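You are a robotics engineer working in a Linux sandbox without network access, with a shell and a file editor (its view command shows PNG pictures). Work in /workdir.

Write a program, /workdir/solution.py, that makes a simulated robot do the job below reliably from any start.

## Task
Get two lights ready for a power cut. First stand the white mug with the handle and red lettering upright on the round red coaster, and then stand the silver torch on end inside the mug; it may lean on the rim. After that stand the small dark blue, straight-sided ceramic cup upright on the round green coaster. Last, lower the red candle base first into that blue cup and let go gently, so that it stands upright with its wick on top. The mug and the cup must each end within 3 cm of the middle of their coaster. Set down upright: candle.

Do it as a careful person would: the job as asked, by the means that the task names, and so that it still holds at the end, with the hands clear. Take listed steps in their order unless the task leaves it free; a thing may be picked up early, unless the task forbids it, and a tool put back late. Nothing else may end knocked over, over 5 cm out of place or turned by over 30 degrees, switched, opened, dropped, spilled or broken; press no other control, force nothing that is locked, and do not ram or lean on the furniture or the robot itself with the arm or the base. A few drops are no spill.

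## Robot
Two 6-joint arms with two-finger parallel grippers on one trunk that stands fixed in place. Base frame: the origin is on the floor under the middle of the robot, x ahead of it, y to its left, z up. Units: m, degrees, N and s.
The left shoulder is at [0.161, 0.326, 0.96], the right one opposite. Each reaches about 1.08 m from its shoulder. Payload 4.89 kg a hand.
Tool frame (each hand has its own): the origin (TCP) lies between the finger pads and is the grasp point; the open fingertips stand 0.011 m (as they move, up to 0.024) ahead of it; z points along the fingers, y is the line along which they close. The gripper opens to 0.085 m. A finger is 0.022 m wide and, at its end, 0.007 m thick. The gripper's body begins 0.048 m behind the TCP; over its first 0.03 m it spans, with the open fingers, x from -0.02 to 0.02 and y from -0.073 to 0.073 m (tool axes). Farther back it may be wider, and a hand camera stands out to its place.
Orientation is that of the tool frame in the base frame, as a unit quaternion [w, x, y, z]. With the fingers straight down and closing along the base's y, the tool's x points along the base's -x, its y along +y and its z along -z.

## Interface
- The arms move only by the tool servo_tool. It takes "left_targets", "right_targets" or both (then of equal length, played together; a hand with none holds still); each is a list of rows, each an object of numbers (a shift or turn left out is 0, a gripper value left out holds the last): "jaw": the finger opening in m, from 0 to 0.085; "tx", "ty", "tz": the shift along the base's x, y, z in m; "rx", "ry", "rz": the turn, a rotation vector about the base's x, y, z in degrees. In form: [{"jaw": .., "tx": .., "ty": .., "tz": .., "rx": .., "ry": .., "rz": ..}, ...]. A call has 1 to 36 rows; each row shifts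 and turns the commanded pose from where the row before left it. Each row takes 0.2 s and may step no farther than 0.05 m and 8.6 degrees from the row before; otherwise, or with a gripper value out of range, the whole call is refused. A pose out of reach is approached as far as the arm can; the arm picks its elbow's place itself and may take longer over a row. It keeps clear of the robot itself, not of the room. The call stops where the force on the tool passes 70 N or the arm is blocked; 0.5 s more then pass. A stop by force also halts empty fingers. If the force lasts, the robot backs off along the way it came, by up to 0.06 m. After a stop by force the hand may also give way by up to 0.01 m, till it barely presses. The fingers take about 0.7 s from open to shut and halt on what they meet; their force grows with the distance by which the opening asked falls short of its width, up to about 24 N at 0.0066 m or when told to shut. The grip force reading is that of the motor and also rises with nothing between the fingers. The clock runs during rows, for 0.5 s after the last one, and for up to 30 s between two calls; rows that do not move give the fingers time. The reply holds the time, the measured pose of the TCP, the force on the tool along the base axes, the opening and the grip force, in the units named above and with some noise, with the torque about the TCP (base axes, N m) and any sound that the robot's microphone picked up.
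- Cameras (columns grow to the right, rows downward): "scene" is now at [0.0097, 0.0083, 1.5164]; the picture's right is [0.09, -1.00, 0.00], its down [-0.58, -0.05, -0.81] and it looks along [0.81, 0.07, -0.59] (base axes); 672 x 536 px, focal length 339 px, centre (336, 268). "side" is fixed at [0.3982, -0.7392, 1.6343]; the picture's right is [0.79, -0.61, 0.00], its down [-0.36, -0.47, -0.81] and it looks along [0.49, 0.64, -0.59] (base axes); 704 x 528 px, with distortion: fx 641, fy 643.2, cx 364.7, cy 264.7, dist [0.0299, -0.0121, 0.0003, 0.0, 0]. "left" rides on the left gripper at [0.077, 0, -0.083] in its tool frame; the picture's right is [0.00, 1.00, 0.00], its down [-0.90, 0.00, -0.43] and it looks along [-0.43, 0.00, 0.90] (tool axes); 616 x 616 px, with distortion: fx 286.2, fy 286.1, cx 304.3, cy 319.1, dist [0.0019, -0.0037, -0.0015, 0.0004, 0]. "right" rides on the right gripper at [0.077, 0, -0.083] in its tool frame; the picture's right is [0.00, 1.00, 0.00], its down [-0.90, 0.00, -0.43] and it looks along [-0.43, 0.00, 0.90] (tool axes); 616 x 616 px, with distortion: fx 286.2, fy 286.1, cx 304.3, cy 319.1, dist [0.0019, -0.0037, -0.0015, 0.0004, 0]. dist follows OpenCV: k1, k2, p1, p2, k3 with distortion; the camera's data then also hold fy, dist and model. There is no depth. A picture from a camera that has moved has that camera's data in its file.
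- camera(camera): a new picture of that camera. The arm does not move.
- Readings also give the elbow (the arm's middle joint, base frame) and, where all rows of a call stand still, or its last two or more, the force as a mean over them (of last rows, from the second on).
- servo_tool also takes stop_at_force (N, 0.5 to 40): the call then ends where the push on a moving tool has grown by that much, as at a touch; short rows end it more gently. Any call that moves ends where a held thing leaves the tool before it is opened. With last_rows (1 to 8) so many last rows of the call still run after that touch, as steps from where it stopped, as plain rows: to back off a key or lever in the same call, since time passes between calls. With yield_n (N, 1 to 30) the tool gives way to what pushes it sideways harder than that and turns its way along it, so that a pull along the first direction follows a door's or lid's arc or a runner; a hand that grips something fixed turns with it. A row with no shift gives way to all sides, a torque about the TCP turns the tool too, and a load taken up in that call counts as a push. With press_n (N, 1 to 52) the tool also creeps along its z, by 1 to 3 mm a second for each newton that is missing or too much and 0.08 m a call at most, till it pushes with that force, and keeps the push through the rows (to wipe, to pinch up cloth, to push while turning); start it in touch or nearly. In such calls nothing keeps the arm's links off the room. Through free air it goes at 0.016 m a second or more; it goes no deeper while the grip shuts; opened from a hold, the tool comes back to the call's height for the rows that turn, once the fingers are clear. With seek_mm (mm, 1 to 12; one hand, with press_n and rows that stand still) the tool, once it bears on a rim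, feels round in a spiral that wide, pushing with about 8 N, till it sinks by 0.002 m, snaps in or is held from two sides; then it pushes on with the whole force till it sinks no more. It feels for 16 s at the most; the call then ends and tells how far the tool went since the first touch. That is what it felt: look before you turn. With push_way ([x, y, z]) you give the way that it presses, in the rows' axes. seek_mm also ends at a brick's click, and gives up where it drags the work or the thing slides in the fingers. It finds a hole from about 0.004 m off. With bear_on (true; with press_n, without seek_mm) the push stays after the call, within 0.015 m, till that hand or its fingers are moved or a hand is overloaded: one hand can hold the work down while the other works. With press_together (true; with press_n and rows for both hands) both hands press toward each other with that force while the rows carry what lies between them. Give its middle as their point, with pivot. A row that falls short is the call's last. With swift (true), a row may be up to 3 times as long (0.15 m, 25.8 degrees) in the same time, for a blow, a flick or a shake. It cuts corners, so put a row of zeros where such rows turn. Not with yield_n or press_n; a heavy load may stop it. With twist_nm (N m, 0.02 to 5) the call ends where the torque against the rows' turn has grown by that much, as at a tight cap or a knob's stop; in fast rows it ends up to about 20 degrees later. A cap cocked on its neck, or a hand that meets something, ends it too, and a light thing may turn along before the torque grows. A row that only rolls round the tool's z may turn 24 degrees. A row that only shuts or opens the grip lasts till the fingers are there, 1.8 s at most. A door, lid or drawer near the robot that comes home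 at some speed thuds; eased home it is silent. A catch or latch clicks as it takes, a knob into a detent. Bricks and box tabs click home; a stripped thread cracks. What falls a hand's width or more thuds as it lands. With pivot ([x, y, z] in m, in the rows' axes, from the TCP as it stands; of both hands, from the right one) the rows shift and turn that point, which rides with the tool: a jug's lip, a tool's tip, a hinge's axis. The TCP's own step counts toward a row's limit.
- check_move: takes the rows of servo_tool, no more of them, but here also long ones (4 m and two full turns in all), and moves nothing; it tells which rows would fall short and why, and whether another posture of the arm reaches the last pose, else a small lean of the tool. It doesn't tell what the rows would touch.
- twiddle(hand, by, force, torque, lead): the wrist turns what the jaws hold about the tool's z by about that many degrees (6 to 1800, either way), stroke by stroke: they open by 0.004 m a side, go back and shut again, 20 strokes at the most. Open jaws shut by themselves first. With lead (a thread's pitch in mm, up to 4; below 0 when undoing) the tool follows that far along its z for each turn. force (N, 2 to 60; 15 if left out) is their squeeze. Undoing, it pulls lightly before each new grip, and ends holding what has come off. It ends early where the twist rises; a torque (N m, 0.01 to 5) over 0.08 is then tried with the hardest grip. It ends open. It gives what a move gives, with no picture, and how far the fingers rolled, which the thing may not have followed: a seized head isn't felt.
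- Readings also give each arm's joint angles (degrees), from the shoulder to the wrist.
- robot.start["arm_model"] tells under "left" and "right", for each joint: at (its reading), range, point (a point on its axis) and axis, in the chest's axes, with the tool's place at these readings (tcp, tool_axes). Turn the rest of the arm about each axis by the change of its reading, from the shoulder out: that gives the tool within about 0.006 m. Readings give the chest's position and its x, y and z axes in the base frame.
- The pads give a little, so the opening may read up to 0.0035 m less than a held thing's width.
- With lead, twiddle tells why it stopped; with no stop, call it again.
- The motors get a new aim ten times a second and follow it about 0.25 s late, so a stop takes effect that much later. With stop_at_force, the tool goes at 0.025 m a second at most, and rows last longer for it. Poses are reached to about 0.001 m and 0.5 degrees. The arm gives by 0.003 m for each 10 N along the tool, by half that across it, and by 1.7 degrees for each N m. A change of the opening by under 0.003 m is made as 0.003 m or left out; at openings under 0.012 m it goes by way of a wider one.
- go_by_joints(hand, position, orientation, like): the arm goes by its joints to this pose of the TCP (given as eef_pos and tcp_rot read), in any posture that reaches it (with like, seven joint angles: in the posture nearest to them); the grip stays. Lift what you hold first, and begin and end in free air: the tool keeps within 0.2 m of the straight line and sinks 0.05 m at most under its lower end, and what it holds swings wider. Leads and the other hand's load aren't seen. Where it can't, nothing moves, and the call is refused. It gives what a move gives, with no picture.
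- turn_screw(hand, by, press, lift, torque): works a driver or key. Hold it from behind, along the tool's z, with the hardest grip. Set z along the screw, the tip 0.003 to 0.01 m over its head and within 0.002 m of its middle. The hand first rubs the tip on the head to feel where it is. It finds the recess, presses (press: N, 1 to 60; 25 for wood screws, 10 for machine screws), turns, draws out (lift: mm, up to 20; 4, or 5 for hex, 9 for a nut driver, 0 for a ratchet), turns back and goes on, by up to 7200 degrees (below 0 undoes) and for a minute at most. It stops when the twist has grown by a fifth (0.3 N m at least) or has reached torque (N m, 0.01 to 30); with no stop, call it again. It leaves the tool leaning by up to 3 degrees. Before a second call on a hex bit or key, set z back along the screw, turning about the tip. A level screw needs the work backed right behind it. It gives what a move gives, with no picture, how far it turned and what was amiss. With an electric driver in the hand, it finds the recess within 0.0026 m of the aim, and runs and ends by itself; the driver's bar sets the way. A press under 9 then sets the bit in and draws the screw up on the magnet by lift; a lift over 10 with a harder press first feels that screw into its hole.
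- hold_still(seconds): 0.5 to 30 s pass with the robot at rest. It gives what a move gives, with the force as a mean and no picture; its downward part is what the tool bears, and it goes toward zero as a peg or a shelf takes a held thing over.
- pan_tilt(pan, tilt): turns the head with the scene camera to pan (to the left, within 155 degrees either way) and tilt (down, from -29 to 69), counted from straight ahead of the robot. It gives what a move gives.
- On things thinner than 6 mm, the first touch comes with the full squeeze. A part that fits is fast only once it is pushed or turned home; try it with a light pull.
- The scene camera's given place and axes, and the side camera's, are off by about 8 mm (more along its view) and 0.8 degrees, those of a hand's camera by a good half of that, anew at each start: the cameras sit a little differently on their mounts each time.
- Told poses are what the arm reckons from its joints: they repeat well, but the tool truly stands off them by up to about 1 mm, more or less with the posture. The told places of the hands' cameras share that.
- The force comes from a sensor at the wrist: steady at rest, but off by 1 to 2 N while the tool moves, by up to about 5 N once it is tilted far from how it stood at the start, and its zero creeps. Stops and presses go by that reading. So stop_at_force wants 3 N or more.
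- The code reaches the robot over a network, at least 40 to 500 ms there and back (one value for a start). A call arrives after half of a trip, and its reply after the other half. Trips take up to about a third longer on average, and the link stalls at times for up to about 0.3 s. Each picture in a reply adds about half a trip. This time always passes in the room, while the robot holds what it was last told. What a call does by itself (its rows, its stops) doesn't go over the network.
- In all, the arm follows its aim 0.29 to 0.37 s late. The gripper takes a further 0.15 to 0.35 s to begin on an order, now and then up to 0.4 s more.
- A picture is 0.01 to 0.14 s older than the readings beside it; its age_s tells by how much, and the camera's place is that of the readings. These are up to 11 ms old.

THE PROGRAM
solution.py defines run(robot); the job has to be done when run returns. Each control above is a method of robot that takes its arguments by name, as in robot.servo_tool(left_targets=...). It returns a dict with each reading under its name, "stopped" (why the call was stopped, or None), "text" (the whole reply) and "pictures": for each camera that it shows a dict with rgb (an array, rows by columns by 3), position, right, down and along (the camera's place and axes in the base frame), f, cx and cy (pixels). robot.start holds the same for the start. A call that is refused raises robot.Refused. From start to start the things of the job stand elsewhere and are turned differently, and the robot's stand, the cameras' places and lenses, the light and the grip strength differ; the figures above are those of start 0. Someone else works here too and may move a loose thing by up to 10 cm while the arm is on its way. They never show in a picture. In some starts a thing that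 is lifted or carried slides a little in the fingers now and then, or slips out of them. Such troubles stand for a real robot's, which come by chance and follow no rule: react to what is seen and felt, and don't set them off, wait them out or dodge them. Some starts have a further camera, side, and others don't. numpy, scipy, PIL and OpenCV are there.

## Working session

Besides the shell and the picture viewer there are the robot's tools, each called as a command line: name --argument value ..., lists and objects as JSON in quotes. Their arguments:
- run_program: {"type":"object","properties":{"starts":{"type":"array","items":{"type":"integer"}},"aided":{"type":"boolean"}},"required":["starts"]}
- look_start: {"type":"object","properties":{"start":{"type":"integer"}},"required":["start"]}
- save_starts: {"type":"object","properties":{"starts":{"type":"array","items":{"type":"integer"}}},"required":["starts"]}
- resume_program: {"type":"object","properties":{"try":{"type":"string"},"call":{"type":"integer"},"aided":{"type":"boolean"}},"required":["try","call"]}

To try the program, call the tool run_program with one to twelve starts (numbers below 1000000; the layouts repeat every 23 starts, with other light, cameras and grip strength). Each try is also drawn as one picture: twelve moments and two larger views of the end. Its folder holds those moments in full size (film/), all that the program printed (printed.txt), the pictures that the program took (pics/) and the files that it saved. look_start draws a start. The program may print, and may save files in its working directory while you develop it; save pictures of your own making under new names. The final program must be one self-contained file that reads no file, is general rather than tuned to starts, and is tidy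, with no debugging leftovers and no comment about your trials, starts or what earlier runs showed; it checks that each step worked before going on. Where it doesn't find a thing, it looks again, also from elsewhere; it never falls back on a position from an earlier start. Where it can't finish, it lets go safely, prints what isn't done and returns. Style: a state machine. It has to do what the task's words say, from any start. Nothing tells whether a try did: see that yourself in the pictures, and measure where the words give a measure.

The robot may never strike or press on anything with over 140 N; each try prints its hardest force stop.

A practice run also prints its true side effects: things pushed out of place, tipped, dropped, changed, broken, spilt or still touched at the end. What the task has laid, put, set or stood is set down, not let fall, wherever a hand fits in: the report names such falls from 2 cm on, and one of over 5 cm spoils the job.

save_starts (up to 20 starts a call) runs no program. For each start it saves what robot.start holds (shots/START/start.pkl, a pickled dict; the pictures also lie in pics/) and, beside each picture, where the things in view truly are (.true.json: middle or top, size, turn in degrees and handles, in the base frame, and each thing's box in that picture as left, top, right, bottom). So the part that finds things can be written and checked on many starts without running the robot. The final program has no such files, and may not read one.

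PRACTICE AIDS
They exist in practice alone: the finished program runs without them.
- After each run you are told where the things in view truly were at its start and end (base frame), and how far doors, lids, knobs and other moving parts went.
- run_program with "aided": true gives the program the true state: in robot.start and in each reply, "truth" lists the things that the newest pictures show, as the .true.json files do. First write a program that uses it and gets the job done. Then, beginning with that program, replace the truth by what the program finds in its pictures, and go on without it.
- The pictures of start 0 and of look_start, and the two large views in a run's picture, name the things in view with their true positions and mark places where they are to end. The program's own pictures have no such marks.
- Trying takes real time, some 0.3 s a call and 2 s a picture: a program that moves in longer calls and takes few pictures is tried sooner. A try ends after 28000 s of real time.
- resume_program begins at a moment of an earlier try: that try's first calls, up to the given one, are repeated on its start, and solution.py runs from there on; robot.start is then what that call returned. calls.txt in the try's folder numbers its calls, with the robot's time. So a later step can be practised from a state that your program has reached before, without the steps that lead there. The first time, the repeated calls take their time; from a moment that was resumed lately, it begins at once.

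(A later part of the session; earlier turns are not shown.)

```bash
cd /workdir && cat parts/p2*
```

```text
# ---------------------------------------------------------------- the things of the job

@dataclass(frozen=True, eq=False)
class Shape:
    """A round thing: its radius at several heights over its foot, and its wall and floor if it is hollow."""
    name: str
    colour: str
    heights: tuple
    radii: tuple
    wall: float = 0.0
    floor: float = 0.0

    @property
    def height(self):
        return self.heights[-1]

    @property
    def radius(self):
        return max(self.radii)

    def radius_at(self, height):
        return np.interp(height, self.heights, self.radii)

    def balls(self):
        """Balls in the thing's own frame that line its surface."""
        size, spacing = 0.008, 0.025
        height, angle = grid(np.linspace(size, self.height - size, int(self.height / spacing) + 2),
                             np.linspace(0, 2 * np.pi, int(2 * np.pi * self.radius / spacing) + 1, endpoint=False))
        centres = level(angle) * (self.radius_at(height) - size)[:, None] + UP * height[:, None]
        if self is MUG:
            centres = np.vstack([centres, HANDLE])
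        return np.c_[centres, np.full(len(centres), size)]


MUG = Shape("white mug", "white", (0, 0.02, 0.098), (0.036, 0.0393, 0.041), wall=0.003, floor=0.006)
TORCH = Shape("torch", "silver", (0, 0.106, 0.125, 0.164), (0.0135, 0.014, 0.022, 0.022))
CUP = Shape("blue cup", "blue", (0, 0.045), (0.0385, 0.042), wall=0.004, floor=0.004)
CANDLE = Shape("candle", "red", (0, 0.09), (0.0255, 0.0255))
RED_COASTER = Shape("red coaster", "red", (0, 0.006), (0.046, 0.046), floor=0.006)
GREEN_COASTER = Shape("green coaster", "green", (0, 0.006), (0.046, 0.046), floor=0.006)
SPOT = Shape("free spot", "", (0, 0), (0.04, 0.04))
COASTERS = (RED_COASTER, GREEN_COASTER)
SHAPES = (CUP, CANDLE, GREEN_COASTER, RED_COASTER, MUG, TORCH)
STEPS = ((MUG, RED_COASTER), (TORCH, MUG), (CUP, GREEN_COASTER), (CANDLE, CUP))
HANDLE = np.array([(0.052, 0, 0.022), (0.066, 0, 0.027), (0.073, 0, 0.04), (0.073, 0, 0.055), (0.072, 0, 0.069),
                   (0.065, 0, 0.079), (0.052, 0, 0.082)])


@dataclass(eq=False)
class Thing:
    """A shape at a pose: the origin is the middle of its foot, z its axis, x the way to a handle."""
    shape: Shape
    pose: np.ndarray

    @property
    def foot(self):
        return origin(self.pose)

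    @property
    def axis(self):
        return self.pose[:3, 2]

    @property
    def middle(self):
        return self.foot + self.axis * self.shape.height / 2

    @property
    def lean(self):
        return np.arccos(np.clip(self.axis[2], -1, 1))

    @property
    def lies(self):
        return abs(self.axis[2]) < np.cos(50 * DEG)

    @property
    def low_end(self):
        return self.foot + self.axis * self.shape.height * (self.axis[2] < 0)

    def balls(self):
        return place_balls(self.pose, self.shape.balls())

    def handle(self):
        if self.shape is not MUG:
            return []
        return [Box(shifted(self.pose, self.pose[:3, :3] @ (0.06, 0, 0.052)), np.array([0.02, 0.006, 0.036]))]

    def body(self):
        wick = 0.008 * (self.shape is CANDLE)
        return Rod(self.foot, self.foot + self.axis * (self.shape.height + wick), self.shape.radius)

    def solids(self):
        return [self.body()] + self.handle()


# ---------------------------------------------------------------- the kitchen

WORKTOP = 0.911
TRAY = ((0.165, 0.33), (-0.285, -0.055), (0, 0.039))
TRAY_FRONT = np.array([(0.218, -0.165, 0.039)])
FREE_TOP = ((0.0, 0.62), (-0.93, 0.0))
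FURNITURE = {
    "worktop": ((0, 0.7), (-3, 0), (-0.9, 0)),
    "drip tray": TRAY,
    "fridge": ((-0.085, 0.7), (-0.01, 1.3), (-0.9, 1.3)),
    "wall": ((0.61, 0.9), (-3, 0), (0, 1.3)),
    "tilted window": ((0.52, 0.7), (-1.5, -0.25), (0.35, 1.3)),
    "machine": ((0.315, 0.6), (-0.295, -0.045), (0, 0.38)),
    "machine's panel": ((0.287, 0.4), (-0.285, -0.05), (0.2, 0.34)),
    "machine's knobs": ((0.267, 0.3), (-0.27, -0.15), (0.225, 0.28)),
    "spout": ((0.25, 0.33), (-0.21, -0.13), (0.158, 0.21)),
    "steam wand": ((0.228, 0.3), (-0.345, -0.322), (0.1, 0.2)),
    "steam pipe": ((0.24, 0.33), (-0.335, -0.28), (0.18, 0.22)),
    "glasses": ((0.41, 0.62), (-0.415, -0.33), (0, 0.15)),
    "front glass": ((0.44, 0.62), (-0.49, -0.41), (0, 0.085)),
    "beakers": ((0.515, 0.62), (-0.62, -0.46), (0, 0.16)),
    "stacked cups": ((0.515, 0.62), (-0.74, -0.645), (0, 0.205)),
    "sachets": ((0.05, 0.29), (-0.5, -0.34), (0, 0)),
    "sink": ((0.105, 0.55), (-1.8, -0.882), (0, 0)),
    "tap": ((0.25, 0.62), (-1.3, -1.07), (0, 0.55)),
    "dishes": ((0.1, 0.62), (-1.8, -1.15), (0, 0.14)),
    "island": ((-2.3, -1.35), (-2.6, -0.3), (-0.9, 0.35)),
}


class Kitchen:
    """The furniture, as boxes in the frame of the worktop's corner at the fridge: x in, y left, z up."""

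    def __init__(self, frame):
        self.frame = frame
        self.inward = frame[:3, 0]
        self.boxes = {name: self.box(span) for name, span in FURNITURE.items()}

    def box(self, span):
        return Box(shifted(self.frame, self.frame[:3, :3] @ np.mean(span, 1)), np.ptp(span, axis=1) / 2)

    def local(self, points):
        return (points - origin(self.frame)) @ self.frame[:3, :3]

    def solids(self, without=()):
        return [box for name, box in self.boxes.items() if name not in without]

    def on_tray(self, points):
        spot, span = self.local(points)[..., :2], np.array(TRAY[:2])
        return ((spot > span[:, 0]) & (spot < span[:, 1])).all(-1)

    def top_at(self, points):
        return WORKTOP + TRAY[2][1] * self.on_tray(points)

    def spots(self, spacing, room=0.012):
        """Points on the worktop and the drip tray with this much room round them."""
        x, y = grid(*(np.arange(low, high, spacing) for low, high in FREE_TOP))
        points = apply(self.frame, np.c_[x, y, np.zeros(len(x))])
        points[:, 2] = self.top_at(points)
        balls = np.c_[points + 0.03 * UP, np.full(len(x), room)][:, None]
        return points[gaps_to(self.solids(("worktop", "drip tray")), balls).min(-1) > 0]


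# ---------------------------------------------------------------- routes

MARGIN = 0.02


def crowding(gap):
    """A cost that grows as a clearance shrinks, and is infinite where there is none."""
    cost = 0.5 * np.maximum(0, 1 - gap / 0.03) ** 2 + 2 * np.maximum(0, 1 - gap / 0.009) ** 2
    return np.where(gap > 0.002, cost, np.inf)


class Space:
    """Where one arm can go among the given solids, with its fingers at an opening and maybe a load."""

    def __init__(self, arm, solids, jaw, load=None):
        self.arm, self.solids = arm, solids
        self.hand = hand_balls(jaw) if load is None else np.vstack([hand_balls(jaw), load])

    def gaps(self, q):
        """The clearance of each posture from each solid and from the arm itself; -1 if it is out of reach."""
        gaps = np.full(q.shape[:-1] + (len(self.solids) + 1,), -1.0)
        valid = ~np.isnan(q[..., 0])
        hand = place_balls(self.arm.pose(q[valid]), self.hand)
        balls = np.concatenate([self.arm.link_balls(q[valid]), hand], -2)
        gaps[valid] = np.c_[gaps_to(self.solids, balls), self.arm.own_gap(q[valid], hand)]
        return gaps

    def cost(self, *stages):
        """How awkward it is to pass through these poses; infinite if one is out of reach or touches something."""
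        q = self.arm.solve(np.array(stages))
        q[:, np.isnan(q).any((0, -1))] = np.nan
        strain = self.arm.strain(q).max(0) + 0.2 * np.cos(q[0, ..., 4]) ** 2
        return np.nan_to_num(strain) + crowding(self.gaps(q).min((0, -1)))

    def gaps_along(self, poses):
        """The clearances at each pose of a path; -1 throughout if the joints cannot follow it."""
        q = self.arm.solve(poses)
        if np.isnan(q).any() or np.abs(np.diff(q, axis=0)).max() > 20 * DEG:
            q[:] = np.nan
        return self.gaps(q)

    def route(self, start, goal, keep_level=False):
        """Corner poses of a short, clear way from start to goal, or None. Margins shrink near a tight end."""
        ends = np.array([start, goal])
        end_gaps = self.gaps(self.arm.solve(ends))
        if end_gaps.min() <= -1:
            return None

        def needed(poses):
            away = norm(origin(poses)[:, None] - origin(ends))[..., None]
            return np.minimum(MARGIN, (end_gaps - 0.002 + 0.2 * away).min(1))

        def passable(a, b):
            poses = line_between(a, b, 0.012)
            return (self.gaps_along(poses) >= needed(poses)).all()

        if passable(start, goal):
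            return [goal]
        for spread in (0.05, 0.12):
            nodes = self._waypoints(ends, spread, keep_level)
            nodes = nodes[(self.gaps(self.arm.solve(nodes)) >= needed(nodes)).all(-1)]
            corners = self._search(np.concatenate([ends, nodes]), passable)
            if corners is not None:
                return corners
        return None

    def _waypoints(self, ends, spread, keep_level, count=260):
        """Poses to try a way through: over and behind both ends, and scattered between them."""
        random = np.random.default_rng(0)
        near = [shifted(end, UP * rise - unit(end[:3, 2] * (1, 1, 0)) * back) for end in ends
                for rise in (0, 0.02, 0.05, 0.1, 0.17) for back in (0, 0.06, 0.14) if rise or back]
        q, share = self.arm.solve(ends), random.uniform(0, 1, (count, 1))
        poses = self.arm.pose(q[0] + share * (q[1] - q[0]))
        turns = random.normal(0, 2 * spread, (count, 3))
        if keep_level:
            poses[:, :3, :3] = ends[0, :3, :3]
            turns = UP * (turns + share * turn_between(*ends))
        poses[:, :3, :3] = Rotation.from_rotvec(turns).as_matrix() @ poses[:, :3, :3]
        scatter = random.normal(0, spread, (count, 3))
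        scatter[:, 2] = np.abs(scatter[:, 2])
        return np.concatenate([near, shifted(poses, scatter)])

    def _search(self, nodes, passable, patience=250):
        """The shortest way from node 0 to node 1; a leg is tested only when such a way uses it."""
        q, place = self.arm.solve(nodes), origin(nodes)
        length = norm(place[:, None] - place) + 0.1 * norm(q[:, None] - q)
        cost = length + 0.02 + 0.3 * length ** 2
        tested = set()
        for _ in range(patience):
            _, before = dijkstra(cost, indices=1, return_predecessors=True)
            way = [0]
            while way[-1] > 1 or way == [0]:
                way.append(before[way[-1]])
            if way[-1] != 1:
                return None
            for a, b in zip(way, way[1:]):
                if (a, b) not in tested and not passable(nodes[a], nodes[b]):
                    cost[a, b] = cost[b, a] = np.inf
                    break
                tested.add((a, b))
            else:
                return list(nodes[way[1:]])
        return None


# ---------------------------------------------------------------- grasps and set-downs

HEADINGS = np.arange(0, 360, 10) * DEG
STANDOFF = 0.1
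DRAG_COST, DETOUR_COST = 1.8, 1.0


@dataclass(eq=False)
class Grip:
    """A way to hold a shape: the tool's pose in the shape's frame, and the openings before and while holding."""
    pose: np.ndarray
    approach_jaw: float
    widths: tuple
    cost: float


def rim_grips(shape):
    """One finger inside the wall and one outside, with the part of the pads under the rim centred on the wall."""
    for tilt, side, flip in itertools.product(np.array([0, 15, 30, 40, 48, 55, 62]) * DEG, (-1, 1), (1, -1)):
        depth = np.interp(tilt, (30 * DEG, 62 * DEG), (0.028, 0.018))
        behind = min(depth * np.tan(tilt), 0.0375 * np.sin(tilt))
        ahead = min(depth / max(np.tan(tilt), 1e-6), 0.022 * np.cos(tilt))
        corner = np.array([(behind - ahead) / 2, side * (shape.radius - 0.003), shape.height - depth])
        pose = tool_pose(corner, 0.0, tilt, flip)
        pose = shifted(pose, -0.024 * pose[:3, 2] - 0.011 * flip * pose[:3, 0])
        yield Grip(pose, 0.03, (0.0015, 0.024), 0.5 * (flip < 0) + (max(tilt - 25 * DEG, 0) / (35 * DEG)) ** 2)


def body_grips(thing, height, tilts, best_tilt, extra_cost=0.0):
    """Both fingers outside, at a height on the axis; a lying thing is taken a little above its axis."""
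    shape = thing.shape
    width, above = 2 * shape.radius_at(height), (0.028 - shape.radius) * thing.lies
    end = end_down(shape, height)
    for tilt, flip in itertools.product(tilts, (1, -1)):
        pose = end @ tool_pose(np.array([-above, 0, max(height, shape.height - height)]), 0.0, tilt * DEG, flip)
        yield Grip(pose, min(width + 0.035, OPEN), (width - 0.01, width + 0.012),
                   extra_cost + 0.5 * (flip < 0) + 0.5 * ((tilt - best_tilt) / 30) ** 2)


def handle_grips():
    """The fingertips round the upright bar of the mug's handle."""
    for aside, tilt in itertools.product(range(-60, 61, 12), (35, 48, 60, 72)):
        pose = backed(tool_pose(HANDLE[2:4].mean(0), (180 + aside) * DEG, tilt * DEG), 0.008)
        yield Grip(pose, 0.036, (0.005, 0.024), DRAG_COST + 0.3 * (aside / 60) ** 2 + 0.2 * ((tilt - 58) / 25) ** 2)


def grips_for(thing):
    if thing.shape.wall:
        return list(rim_grips(thing.shape))
    if thing.shape is TORCH:
        tilts = (32, 40, 48, 56, 64, 72, 80)
        return [*body_grips(thing, 0.138, tilts, 52), *body_grips(thing, 0.045, tilts, 52, extra_cost=0.8)]
    return list(body_grips(thing, 0.068, (0, 15, 30, 40, 48, 55, 62, 70), 50 if thing.lies else 20))


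def end_down(shape, held_at):
    """The pose of a shape that stands on the end farther from the fingers; only the torch may go head down."""
    if shape is TORCH and held_at < shape.height / 2:
        return make_pose(UP * shape.height, X, -UP)
    return np.eye(4)


def spun(pose, angles):
    """A pose turned about its own z by each of the angles."""
    return pose @ make_pose(np.zeros(3), level(np.asarray(angles)), UP)


def backed(pose, distance):
    return shifted(pose, -distance * pose[..., :3, 2])


def seat(support):
    """Where the foot of a thing belongs on a coaster, in the mug or in the cup."""
    return support.foot + support.axis * support.shape.floor


def hover_height(support):
    return 0.025 + support.shape.height - support.shape.floor


def rest_poses(shape, load, support, leans=(0,)):
    """Poses, for each heading and lean, in which a held thing can be left.

    On the bare worktop the torch is laid down, and so is a candle that is held by its base.
    """
    unload = np.linalg.inv(load)
    frames = spun(make_pose(seat(support), X, UP), HEADINGS)
    if support.shape is SPOT and (shape is TORCH or shape is CANDLE and unload[2, 2] > 0):
        up = unit(unload[:3, 2] * (-1, -1, 0))
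        return frames @ np.linalg.inv(make_pose(UP * shape.height / 2 - up * shape.radius, UP, up))
    stand = end_down(shape, unload[2, 3])
    turns = twisted(np.outer(leans, np.r_[0, 0, 0, (stand @ unload)[:3, 1]]))
    return np.concatenate(frames @ shifted(turns @ shifted(stand, -0.025 * UP), 0.025 * UP)[:, None])


@dataclass(eq=False)
class Plan:
    """Which arm takes which thing how, and where it leaves it; pick and put are poses of the tool."""
    cost: float
    arm: Arm
    grip: Grip
    thing: Thing
    support: Thing
    pick: np.ndarray
    put: np.ndarray
    drag: bool = False

    def pick_for(self, thing):
        """The pick, moved along with the thing as it is now seen; a turn about its axis matters only at the handle."""
        grip = np.linalg.inv(self.thing.pose) @ self.pick
        before, now = (pose[:3] @ (0, 0, grip[2, 3], 1) for pose in (self.thing.pose, thing.pose))
        return (thing.pose if self.drag else shifted(tipped(self.thing.pose, thing.axis, before), now - before)) @ grip


class Planner:
    """Chooses how to take one thing and how to set it down, among the furniture and the other things."""

    def __init__(self, kitchen, things, shape):
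        self.kitchen, self.shape, self.thing = kitchen, shape, things[shape]
        self.others = [thing for thing in things.values() if thing.shape is not shape]
        self.solids = kitchen.solids() + [solid for thing in self.others for solid in thing.solids()]

    def way_out(self, pick):
        """Poses that bring the held thing clear: level from under the spout, or else straight up."""
        foot = self.thing.low_end
        if self.kitchen.on_tray(foot):
            lifted = shifted(pick, 0.005 * UP)
            return [lifted, shifted(lifted, self.kitchen.inward * (TRAY[0][0] - 0.035 - self.kitchen.local(foot)[0]))]
        rims = [hover_height(other) for other in self.others if norm(other.foot - foot) < other.shape.radius]
        return [shifted(pick, max([0.03] + rims) * UP)]

    def pick_space(self, arm, grip, drag=False):
        """The hand has to stay clear of the part of the mug that it does not take."""
        return Space(arm, self.solids + ([self.thing.body()] if drag else self.thing.handle()), grip.approach_jaw)

    def best_pick(self, arm, grip):
        spins = [heading(-UP @ self.thing.pose[:3, :3])] if self.thing.lies else HEADINGS
        picks = spun(self.thing.pose, spins) @ grip.pose
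        cost = self.pick_space(arm, grip).cost(picks, backed(picks, STANDOFF / 2), backed(picks, STANDOFF))
        cost += crowding((apply(picks, CAMERA[None])[:, 0, 2] - WORKTOP - 0.02) / 3)
        cost[np.isnan(arm.solve(self.way_out(picks)[-1])[:, 0])] = np.inf
        return cost.min(), picks[cost.argmin()]

    def puts(self, arm, grip, load, support, leans=(0,)):
        """The costs and tool poses of all ways to leave the load (the thing's pose in the tool frame) on a support."""
        rests = rest_poses(self.shape, load, support, leans)
        puts, rise = rests @ np.linalg.inv(load), hover_height(support) * UP
        cost = Space(arm, self.solids, grip.approach_jaw).cost(puts, shifted(puts, rise), backed(puts, STANDOFF))
        beside = [other for other in self.others if other.shape not in (*COASTERS, support.shape)]
        beside = self.kitchen.solids(("worktop",)) + [solid for other in beside for solid in other.solids()]
        cost += np.repeat(2 * np.abs(leans), len(HEADINGS))
        return cost + crowding(gaps_to(beside, place_balls(rests, self.shape.balls())).min(-1)), puts

    def free_spots(self):
        """Places on the worktop with room for the thing, the nearest first."""
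        spots, room = self.kitchen.spots(0.06), self.shape.height / 2 + 0.03
        inside = self.kitchen.local(spots)[:, :2] - np.array(FREE_TOP)[:, 0]
        balls = np.c_[spots + 0.003 * UP, np.full(len(spots), room)][:, None]
        spots = spots[(gaps_to(self.solids[1:], balls).min(-1) > 0) & (inside.min(-1) > room)]
        return [Thing(SPOT, make_pose(spot, X, UP)) for spot in spots[np.argsort(norm(spots - self.thing.foot))]]

    def plans(self, arms, support):
        """Ways to bring the thing to the support, or first to a spot from where that is easier; the easiest first."""
        takers, givers, plans = [], [], []
        for arm, grip in itertools.product(arms, grips_for(self.thing)):
            cost, pick = self.best_pick(arm, grip)
            load = np.linalg.inv(pick) @ self.thing.pose
            costs, puts = self.puts(arm, grip, load, support)
            plan = Plan(grip.cost + cost + costs.min(), arm, grip, self.thing, support, pick, puts[costs.argmin()])
            plans.append(plan)
            if np.isfinite(cost):
                takers.append((plan, load, grip.cost + cost))
            if np.isfinite(costs.min()):
                givers.append((plan, load, grip.cost + costs.min()))
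        if takers and givers and min(plan.cost for plan in plans) > DETOUR_COST + 0.7:
            plans += [plan for spot in self.free_spots()[:12] for plan in self._by_way_of(spot, takers, givers)]
        plans += self._drags(arms)
        return sorted((plan for plan in plans if np.isfinite(plan.cost)), key=lambda plan: plan.cost)

    def _drags(self, arms):
        """Ways to draw the mug by its handle to the front of the drip tray, where its rim is easier to take."""
        spot = Thing(SPOT, make_pose(apply(self.kitchen.frame, TRAY_FRONT)[0], X, UP))
        shift = (spot.foot - self.thing.foot) * (1, 1, 0)
        if self.shape is MUG and self.kitchen.on_tray(self.thing.foot) and norm(shift) > 0.015:
            for arm, grip in itertools.product(arms, handle_grips()):
                pick = self.thing.pose @ grip.pose
                way = np.array([backed(pick, back) for back in (0, STANDOFF / 2, STANDOFF)])[:, None]
                cost = (self.pick_space(arm, grip, drag=True).cost(*way)
                        + Space(arm, self.solids, grip.approach_jaw).cost(*shifted(way, shift)))[0] / 2
                yield Plan(grip.cost + cost, arm, grip, self.thing, spot, pick, shifted(pick, shift), drag=True)

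    def _by_way_of(self, spot, takers, givers):
        """Ways to leave the thing on a spot with a grip that can take it, for a grip that can deliver it."""
        onward = np.min([cost + self.puts(plan.arm, plan.grip, load, spot)[0] for plan, load, cost in givers], 0)
        for plan, load, cost in takers:
            costs, puts = self.puts(plan.arm, plan.grip, load, spot)
            costs += DETOUR_COST + cost + (onward if self.shape is TORCH else onward.min())
            yield replace(plan, cost=costs.min(), support=spot, put=puts[costs.argmin()])
```

```bash
cd /workdir && cat parts/p3* parts/p5*
```

```text
# ---------------------------------------------------------------- driving the arms

FREE, CARRYING, CLOSE, CREEP = 0.03, 0.018, 0.005, 0.0015  # paces, in metres a row


class Rig:
    """The robot's latest readings, and straight moves made of servo rows."""

    def __init__(self, robot):
        self.robot, self.readings = robot, robot.start
        self.arms = [Arm(name, robot.start) for name in ("left", "right")]

    def pose(self, arm):
        pose = np.eye(4)
        pose[:3, :3] = Rotation.from_quat(np.roll(self.readings[f"{arm.name}_tcp_rot"], -1)).as_matrix()
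        return shifted(pose, self.readings[f"{arm.name}_eef_pos"])

    def jaw(self, arm):
        return self.readings[f"{arm.name}_finger_gap"]

    def joints(self, arm):
        return np.delete(self.readings[f"{arm.name}_joint angles"], 2) * DEG

    def other(self, arm):
        return self.arms[1 - self.arms.index(arm)]

    def solids(self, arm):
        """The arm as an obstacle to the other one."""
        pose = self.pose(arm)
        rods = arm.links(self.joints(arm)) + [(origin(backed(pose, -0.025)), origin(backed(pose, 0.14)), 0.1)]
        return [Rod(start - unit(end - start) * 0.04, end + unit(end - start) * 0.04, radius + 0.01)
                for start, end, radius in rods]

    def servo(self, arm, rows, **options):
        """Play the rows; False if the call was stopped."""
        self.readings = self.robot.servo_tool(**{f"{arm.name}_targets": rows}, **options)
        return self.readings["stopped"] is None

    def set_jaw(self, arm, opening):
        if abs(opening - self.jaw(arm)) > 0.002:
            self.servo(arm, [{"jaw": float(np.clip(opening, 0, OPEN))}])

    def move(self, arm, goal, pace, guard=None):
        """Go straight to a pose, easing in and out; with a guard (N), stop at a touch. False if stopped."""
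        start = self.pose(arm)
        whole = np.r_[origin(goal) - origin(start), turn_between(start, goal) / DEG]
        count = int(max(norm(whole[:3]) / pace, norm(whole[3:]) / min(8, 270 * pace))) + 3
        weights = np.minimum(np.minimum(np.arange(count), np.arange(count)[::-1]) + 1, 3)
        rows = [dict(zip(("tx", "ty", "tz", "rx", "ry", "rz"), (whole * weight / weights.sum()).tolist()))
                for weight in weights]
        options = {"stop_at_force": guard} if guard else {}
        return all(self.servo(arm, rows[i:i + 36], **options) for i in range(0, count, 36))


# ---------------------------------------------------------------- the job

VIEW_TARGETS = np.array([(0.22, -0.64, 0), (0.22, -0.17, 0.05), (0.1, -0.7, 0), (0.42, -0.7, 0), (0.15, -0.35, 0)])
TRIES = 8


class Trouble(Exception):
    """The job cannot go on."""


def stands_in(thing, support):
    """Whether a thing stands on its coaster, or in the mug or the cup, as its step asks."""
    off = thing.low_end - seat(support)
    if thing.shape is TORCH:
        return norm(off[:2]) < 0.03 and abs(off[2]) < 0.02 and abs(thing.axis[2]) > np.cos(35 * DEG)
    return norm(off[:2]) < 0.021 and abs(off[2]) < 0.009 and thing.lean < 12 * DEG


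def alike(a, b, shift, turn):
    return norm(origin(a) - origin(b)) < shift and norm(turn_between(a, b)) < turn


class Job:
    """The state machine. Each state is a method that returns the next one, or None at the end:

    survey > choose > approach > close_in > grasp > lift > carry > lower > let_go > retreat > choose ...

    choose goes by way of search while a thing is missing or unseen since its release, and ends with inspect.
    A mug that stands too deep under the spout is first drawn forward: grasp > drag > let_go.
    A thing that has moved leads to retreat, a miss or a loss to let_go, and Trouble to give_up.
    """

    def __init__(self, robot):
        self.rig = Rig(robot)
        self.eyes = Eyes(self.rig)
        self.things = self.eyes.things
        self.active = self.step = self.plan = self.load = None  # load: a held thing's pose in the tool frame
        self.place = None  # the support that a held thing is brought to
        self.stand_off = self.searches = self.aims = self.misses = 0
        self.views, self.failed_picks, self.sweep = [], [], None
        self.tries = dict.fromkeys(SHAPES, 0)
        self.inspected = False

    def run(self):
        state = self.survey
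        while state:
            try:
                state = state()
            except Exception as reason:
                print(f"Cannot go on: {reason}.")
                state = None if state == self.give_up else self.give_up
        for shape, support in self.open_steps():
            print(f"Not done: standing the {shape.name} {'on' if support in COASTERS else 'in'} the {support.name}.")

    # ---- what is known

    def open_steps(self):
        return [(shape, support) for shape, support in STEPS
                if not ({shape, support} <= set(self.things) and stands_in(self.things[shape], self.things[support]))]

    def holding(self):
        low, high = self.plan.grip.widths
        return self.load is not None and low < self.rig.jaw(self.plan.arm) < high

    def carried(self):
        return Thing(self.plan.thing.shape, self.rig.pose(self.plan.arm) @ self.load)

    def check_load(self):
        """Whether the hand still holds the thing; if so, see how it sits in the fingers."""
        if self.holding():
            shape = self.plan.thing.shape
            self.things[shape] = self.carried()
            self.eyes.look(self.plan.arm, watched=self.plan.support.shape, held=shape)
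            self.load = np.linalg.inv(self.rig.pose(self.plan.arm)) @ self.things[shape].pose
        return self.holding()

    def in_place(self):
        support = self.things.get(self.place.shape)
        return self.place.shape is SPOT or support and stands_in(self.carried(), support)

    def ways_to_put(self):
        """Places and tool poses for the held thing: its own place, unless that is in doubt, then free spots."""
        plan, planner, goal = self.plan, self.planner(), self.plan.support.shape
        places = planner.free_spots() if self.aims <= 20 else []
        if self.misses < 3 and self.aims <= 12 and (goal is SPOT or goal in set(self.things) - self.eyes.unsure):
            places.insert(0, self.things.get(goal, plan.support))
        for place in places:
            leans = np.array([0, -10, 10]) * DEG if place.shape is MUG else (0,)
            costs, puts = planner.puts(plan.arm, plan.grip, self.load, place, leans)
            costs += norm(turn_between(plan.put, puts))
            yield from ((place, puts[i]) for i in np.argsort(costs)[:3] if np.isfinite(costs[i]))

    def planner(self):
        return Planner(self.eyes.kitchen, self.things, self.plan.thing.shape)

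    def space(self, arm):
        """Where an arm can go now. While a thing is missing, it could be anywhere on the worktop."""
        held = None if self.load is None else self.plan.thing.shape
        solids = self.eyes.kitchen.solids() + self.rig.solids(self.rig.other(arm))
        solids += [solid for shape, thing in self.things.items() if shape is not held for solid in thing.solids()]
        if not held and any(shape not in self.things for shape, _ in STEPS):
            solids.append(self.eyes.kitchen.box((*FREE_TOP, (0, 0.14))))
        return Space(arm, solids, self.rig.jaw(arm), held and place_balls(self.load, held.balls()))

    # ---- moves through free air

    def travel(self, arm, goal):
        """Take an empty hand round the obstacles to a pose; False if there is no way or the arm was stopped."""
        way = self.space(arm).route(self.rig.pose(arm), goal)
        return way is not None and all(self.rig.move(arm, pose, FREE) for pose in way)

    def take_turn(self, arm):
        """Give this arm the room: park the other one as far from the work as it can be."""
        if arm is not self.active:
            self.active, idle = arm, self.rig.other(arm)
            toward, reach, height = grid(-idle.side * np.arange(30, 121, 15) * DEG, (0.38, 0.48), (0.25, 0.35))
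            poses = tool_pose(idle.base + level(toward) * reach[:, None] + UP * height[:, None], toward, 0.0)
            work = apply(self.eyes.kitchen.frame, VIEW_TARGETS).mean(0)
            cost = self.space(idle).cost(poses) - np.minimum(norm(origin(poses) - work), 0.9)
            any(self.travel(idle, poses[i]) for i in np.argsort(cost)[:4] if np.isfinite(cost[i]))

    def look_at(self, target):
        """Take a wide look at a place with either hand, from a side that has not been tried lately."""
        kitchen = self.eyes.kitchen
        toward, tilt, reach = grid(heading(kitchen.inward) + np.arange(-60, 61, 15) * DEG,
                                   np.array([10, 22, 34]) * DEG, (0.32, 0.38, 0.44))
        poses = tool_pose(np.zeros(3), toward, tilt)
        sight = poses[:, :3, :3] @ SIGHT_LINE * reach[:, None]
        poses = shifted(poses, target - sight - poses[:, :3, :3] @ CAMERA)
        beam = np.stack([np.c_[target - share * sight, np.full(len(sight), 0.02)] for share in (0.3, 0.5, 0.7)], 1)
        cost = (0.3 * (1 - level(toward) @ kitchen.inward) + 2 * np.abs(reach - 0.4) + np.abs(tilt - 22 * DEG)
                + np.maximum(0, 1 - gaps_to(kitchen.solids(), beam).min(-1) / 0.04))
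        for earlier in self.views[-6:]:
            cost += np.maximum(0, 1 - norm(origin(poses) - earlier) / 0.15)
        solids = kitchen.solids() + [kitchen.box((*FREE_TOP, (0, 0.17)))]
        options = [(total + 0.3 * (arm is not self.active) + 0.2 * norm(origin(pose) - arm.base), arm, pose)
                   for arm in self.rig.arms for total, pose in zip(cost + Space(arm, solids, OPEN).cost(poses), poses)
                   if np.isfinite(total)]
        for _, arm, pose in sorted(options, key=lambda option: option[0])[:6]:
            self.take_turn(arm)
            if self.travel(arm, pose):
                self.rig.set_jaw(arm, OPEN)
                self.views.append(origin(pose))
                return self.eyes.look(arm, wide=True)

    # ---- states

    def survey(self):
        """Find the furniture, then look over the worktop and under the spout."""
        if not self.eyes.find_kitchen():
            raise Trouble("the worktop is not in sight")
        self.sweep = itertools.cycle(apply(self.eyes.kitchen.frame, VIEW_TARGETS))
        for target in itertools.islice(self.sweep, 2):
            self.look_at(target)
        return self.choose

    def choose(self):
        """Take up the first step that does not hold."""
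        missing = [shape for shape in SHAPES if shape not in self.things]
        if missing and self.searches < 2 * len(VIEW_TARGETS) or self.eyes.unsure and self.searches < 4:
            return self.search
        self.eyes.unsure.clear()
        if not self.open_steps():
            return None if self.inspected else self.inspect
        shape, support = self.step = self.open_steps()[0]
        self.tries[shape] += 1
        self.inspected = False
        if shape in missing or support in missing:
            raise Trouble(f"the {(shape if shape in missing else support).name} is not to be found")
        if self.tries[shape] > TRIES:
            raise Trouble(f"the {shape.name} would not go to its place")
        return self.approach

    def search(self):
        """Look where a thing was let go or last seen, and in turn at one part of the worktop after another."""
        lost = [thing for shape, thing in self.eyes.lost.items() if shape not in self.things]
        unsure = [thing for shape, thing in self.things.items() if shape in self.eyes.unsure]
        hints = unsure * (self.searches < 4) + lost * (self.searches % 2 == 0 and self.searches < 8)
        self.searches += 1
        self.look_at(hints[0].middle if hints else next(self.sweep))
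        return self.choose

    def approach(self):
        """Plan the step, shunning grasps that have failed, and bring the hand before the thing."""
        shape, support = self.step
        self.searches = 0
        plans = Planner(self.eyes.kitchen, self.things, shape).plans(self.rig.arms, self.things[support])
        plans.sort(key=lambda plan: plan.cost + 0.6 * sum(alike(plan.pick, failed, 0.015, 12 * DEG)
                                                          for failed in self.failed_picks))
        for plan in plans[:6]:
            self.take_turn(plan.arm)
            self.rig.set_jaw(plan.arm, plan.grip.approach_jaw)
            if self.travel(plan.arm, backed(plan.pick, STANDOFF)):
                self.plan, self.stand_off = plan, STANDOFF
                return self.close_in
        self.look_at(self.things[shape].middle)
        return self.choose

    def close_in(self):
        """Look, correct the aim and go a stage nearer. The last look is with the fingers round the thing."""
        plan, shape = self.plan, self.plan.thing.shape
        self.eyes.unsure.add(shape)
        self.eyes.look(plan.arm, watched=shape)
        thing = self.things[shape]
        pick = plan.pick_for(thing)
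        moved = not alike(pick, plan.pick, 0.02 if self.stand_off else 0.007, 15 * DEG)
        if moved or self.open_steps()[:1] != [self.step]:
            return self.retreat
        if shape in self.eyes.unsure:
            self.failed_picks.append(pick)
            return self.retreat
        if not self.stand_off:
            return self.grasp
        way = line_between(backed(pick, self.stand_off), pick)
        if self.planner().pick_space(plan.arm, plan.grip, plan.drag).gaps_along(way).min() > 0:
            self.plan, self.stand_off = replace(plan, thing=thing, pick=pick), self.stand_off - STANDOFF / 2
            if all(self.rig.move(plan.arm, pose, CLOSE, guard=5) for pose in (way[0], backed(pick, self.stand_off))):
                return self.close_in
        self.failed_picks.append(pick)
        return self.retreat

    def grasp(self):
        plan = self.plan
        self.rig.set_jaw(plan.arm, 0)
        self.load = np.linalg.inv(self.rig.pose(plan.arm)) @ self.things[plan.thing.shape].pose
        if not self.holding():
            self.failed_picks.append(plan.pick)
            return self.let_go
        return self.drag if plan.drag else self.lift

    def drag(self):
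        """Draw the mug over the tray, barely off it."""
        arm, start = self.plan.arm, self.rig.pose(self.plan.arm)
        shift = (self.plan.support.foot - self.carried().foot) * (1, 1, 0)
        if all(self.rig.move(arm, shifted(start, by + 0.002 * UP), CLOSE, guard=10) for by in (0, shift)):
            self.rig.move(arm, shifted(start, shift), CREEP, guard=5)
        return self.let_go

    def lift(self):
        arm = self.plan.arm
        all(self.rig.move(arm, pose, CLOSE, guard=12) for pose in self.planner().way_out(self.rig.pose(arm)))
        self.aims = self.misses = 0
        return self.carry

    def carry(self):
        """See how the thing sits in the fingers and where its place is, and bring it over that place."""
        self.aims += 1
        if not self.check_load():
            return self.let_go
        arm, pose = self.plan.arm, self.rig.pose(self.plan.arm)
        for place, put in self.ways_to_put():
            self.place, self.plan = place, replace(self.plan, put=put)
            hover = shifted(put, hover_height(place) * UP)
            if alike(hover @ self.load, pose @ self.load, 0.004, 7 * DEG):
                return self.lower
            level_already = (hover @ self.load)[:3, 2] @ self.carried().axis > np.cos(20 * DEG)
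            way = self.space(arm).route(pose, hover, keep_level=level_already)
            if way is not None:
                all(self.rig.move(arm, corner, CARRYING) for corner in way)
                return self.carry
        raise Trouble(f"there is no place for the {self.plan.thing.shape.name}")

    def lower(self):
        """Go down until the thing touches. If it does not stand in its place then, lift it and aim afresh."""
        arm, put = self.plan.arm, self.plan.put
        touched = not (self.rig.move(arm, shifted(put, 0.008 * UP), CLOSE, guard=5)
                       and self.rig.move(arm, shifted(put, -0.012 * UP), CREEP, guard=4))
        if touched and self.in_place():
            return self.let_go
        self.eyes.unsure.add(self.plan.thing.shape)
        if not self.check_load() or touched and self.in_place():
            return self.let_go
        self.misses += 1
        self.eyes.doubts[self.place.shape] = 0.02
        self.rig.move(arm, shifted(put, (hover_height(self.place) + 0.02) * UP), CLOSE, guard=12)
        return self.carry

    def let_go(self):
        """Open a little at first, so that the thing settles between the fingers."""
        arm = self.plan.arm
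        self.eyes.release(self.carried(), dropped=not self.holding())
        if self.holding():
            self.rig.set_jaw(arm, self.rig.jaw(arm) + 0.008)
        self.rig.set_jaw(arm, self.plan.grip.approach_jaw)
        self.load = None
        return self.retreat

    def retreat(self):
        """Draw the hand back along the fingers, and look at what it has left."""
        arm = self.plan.arm
        pose, space = self.rig.pose(arm), Space(arm, self.eyes.kitchen.solids(("worktop",)), self.rig.jaw(arm))
        for distance in (STANDOFF - self.stand_off) * np.array([1, 0.7, 0.4]):
            if distance and space.gaps_along(line_between(pose, backed(pose, distance)))[-1].min() > 0:
                self.rig.move(arm, backed(pose, distance), CLOSE, guard=8)
                self.eyes.look(arm, watched=self.plan.thing.shape)
                break
        return self.choose

    def inspect(self):
        """Look over the finished work once more, with the hand well clear of it."""
        self.inspected, self.searches = True, 0
        self.look_at(np.mean([self.things[shape].middle for shape, _ in STEPS], 0))
        return self.choose

    def give_up(self):
        """Put down whatever is held, where it is, and draw the hand back."""
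        if self.load is not None:
            self.rig.move(self.plan.arm, shifted(self.rig.pose(self.plan.arm), -0.25 * UP), CLOSE / 2, guard=4)
            self.let_go()
            self.retreat()


def run(robot):
    Job(robot).run()
```

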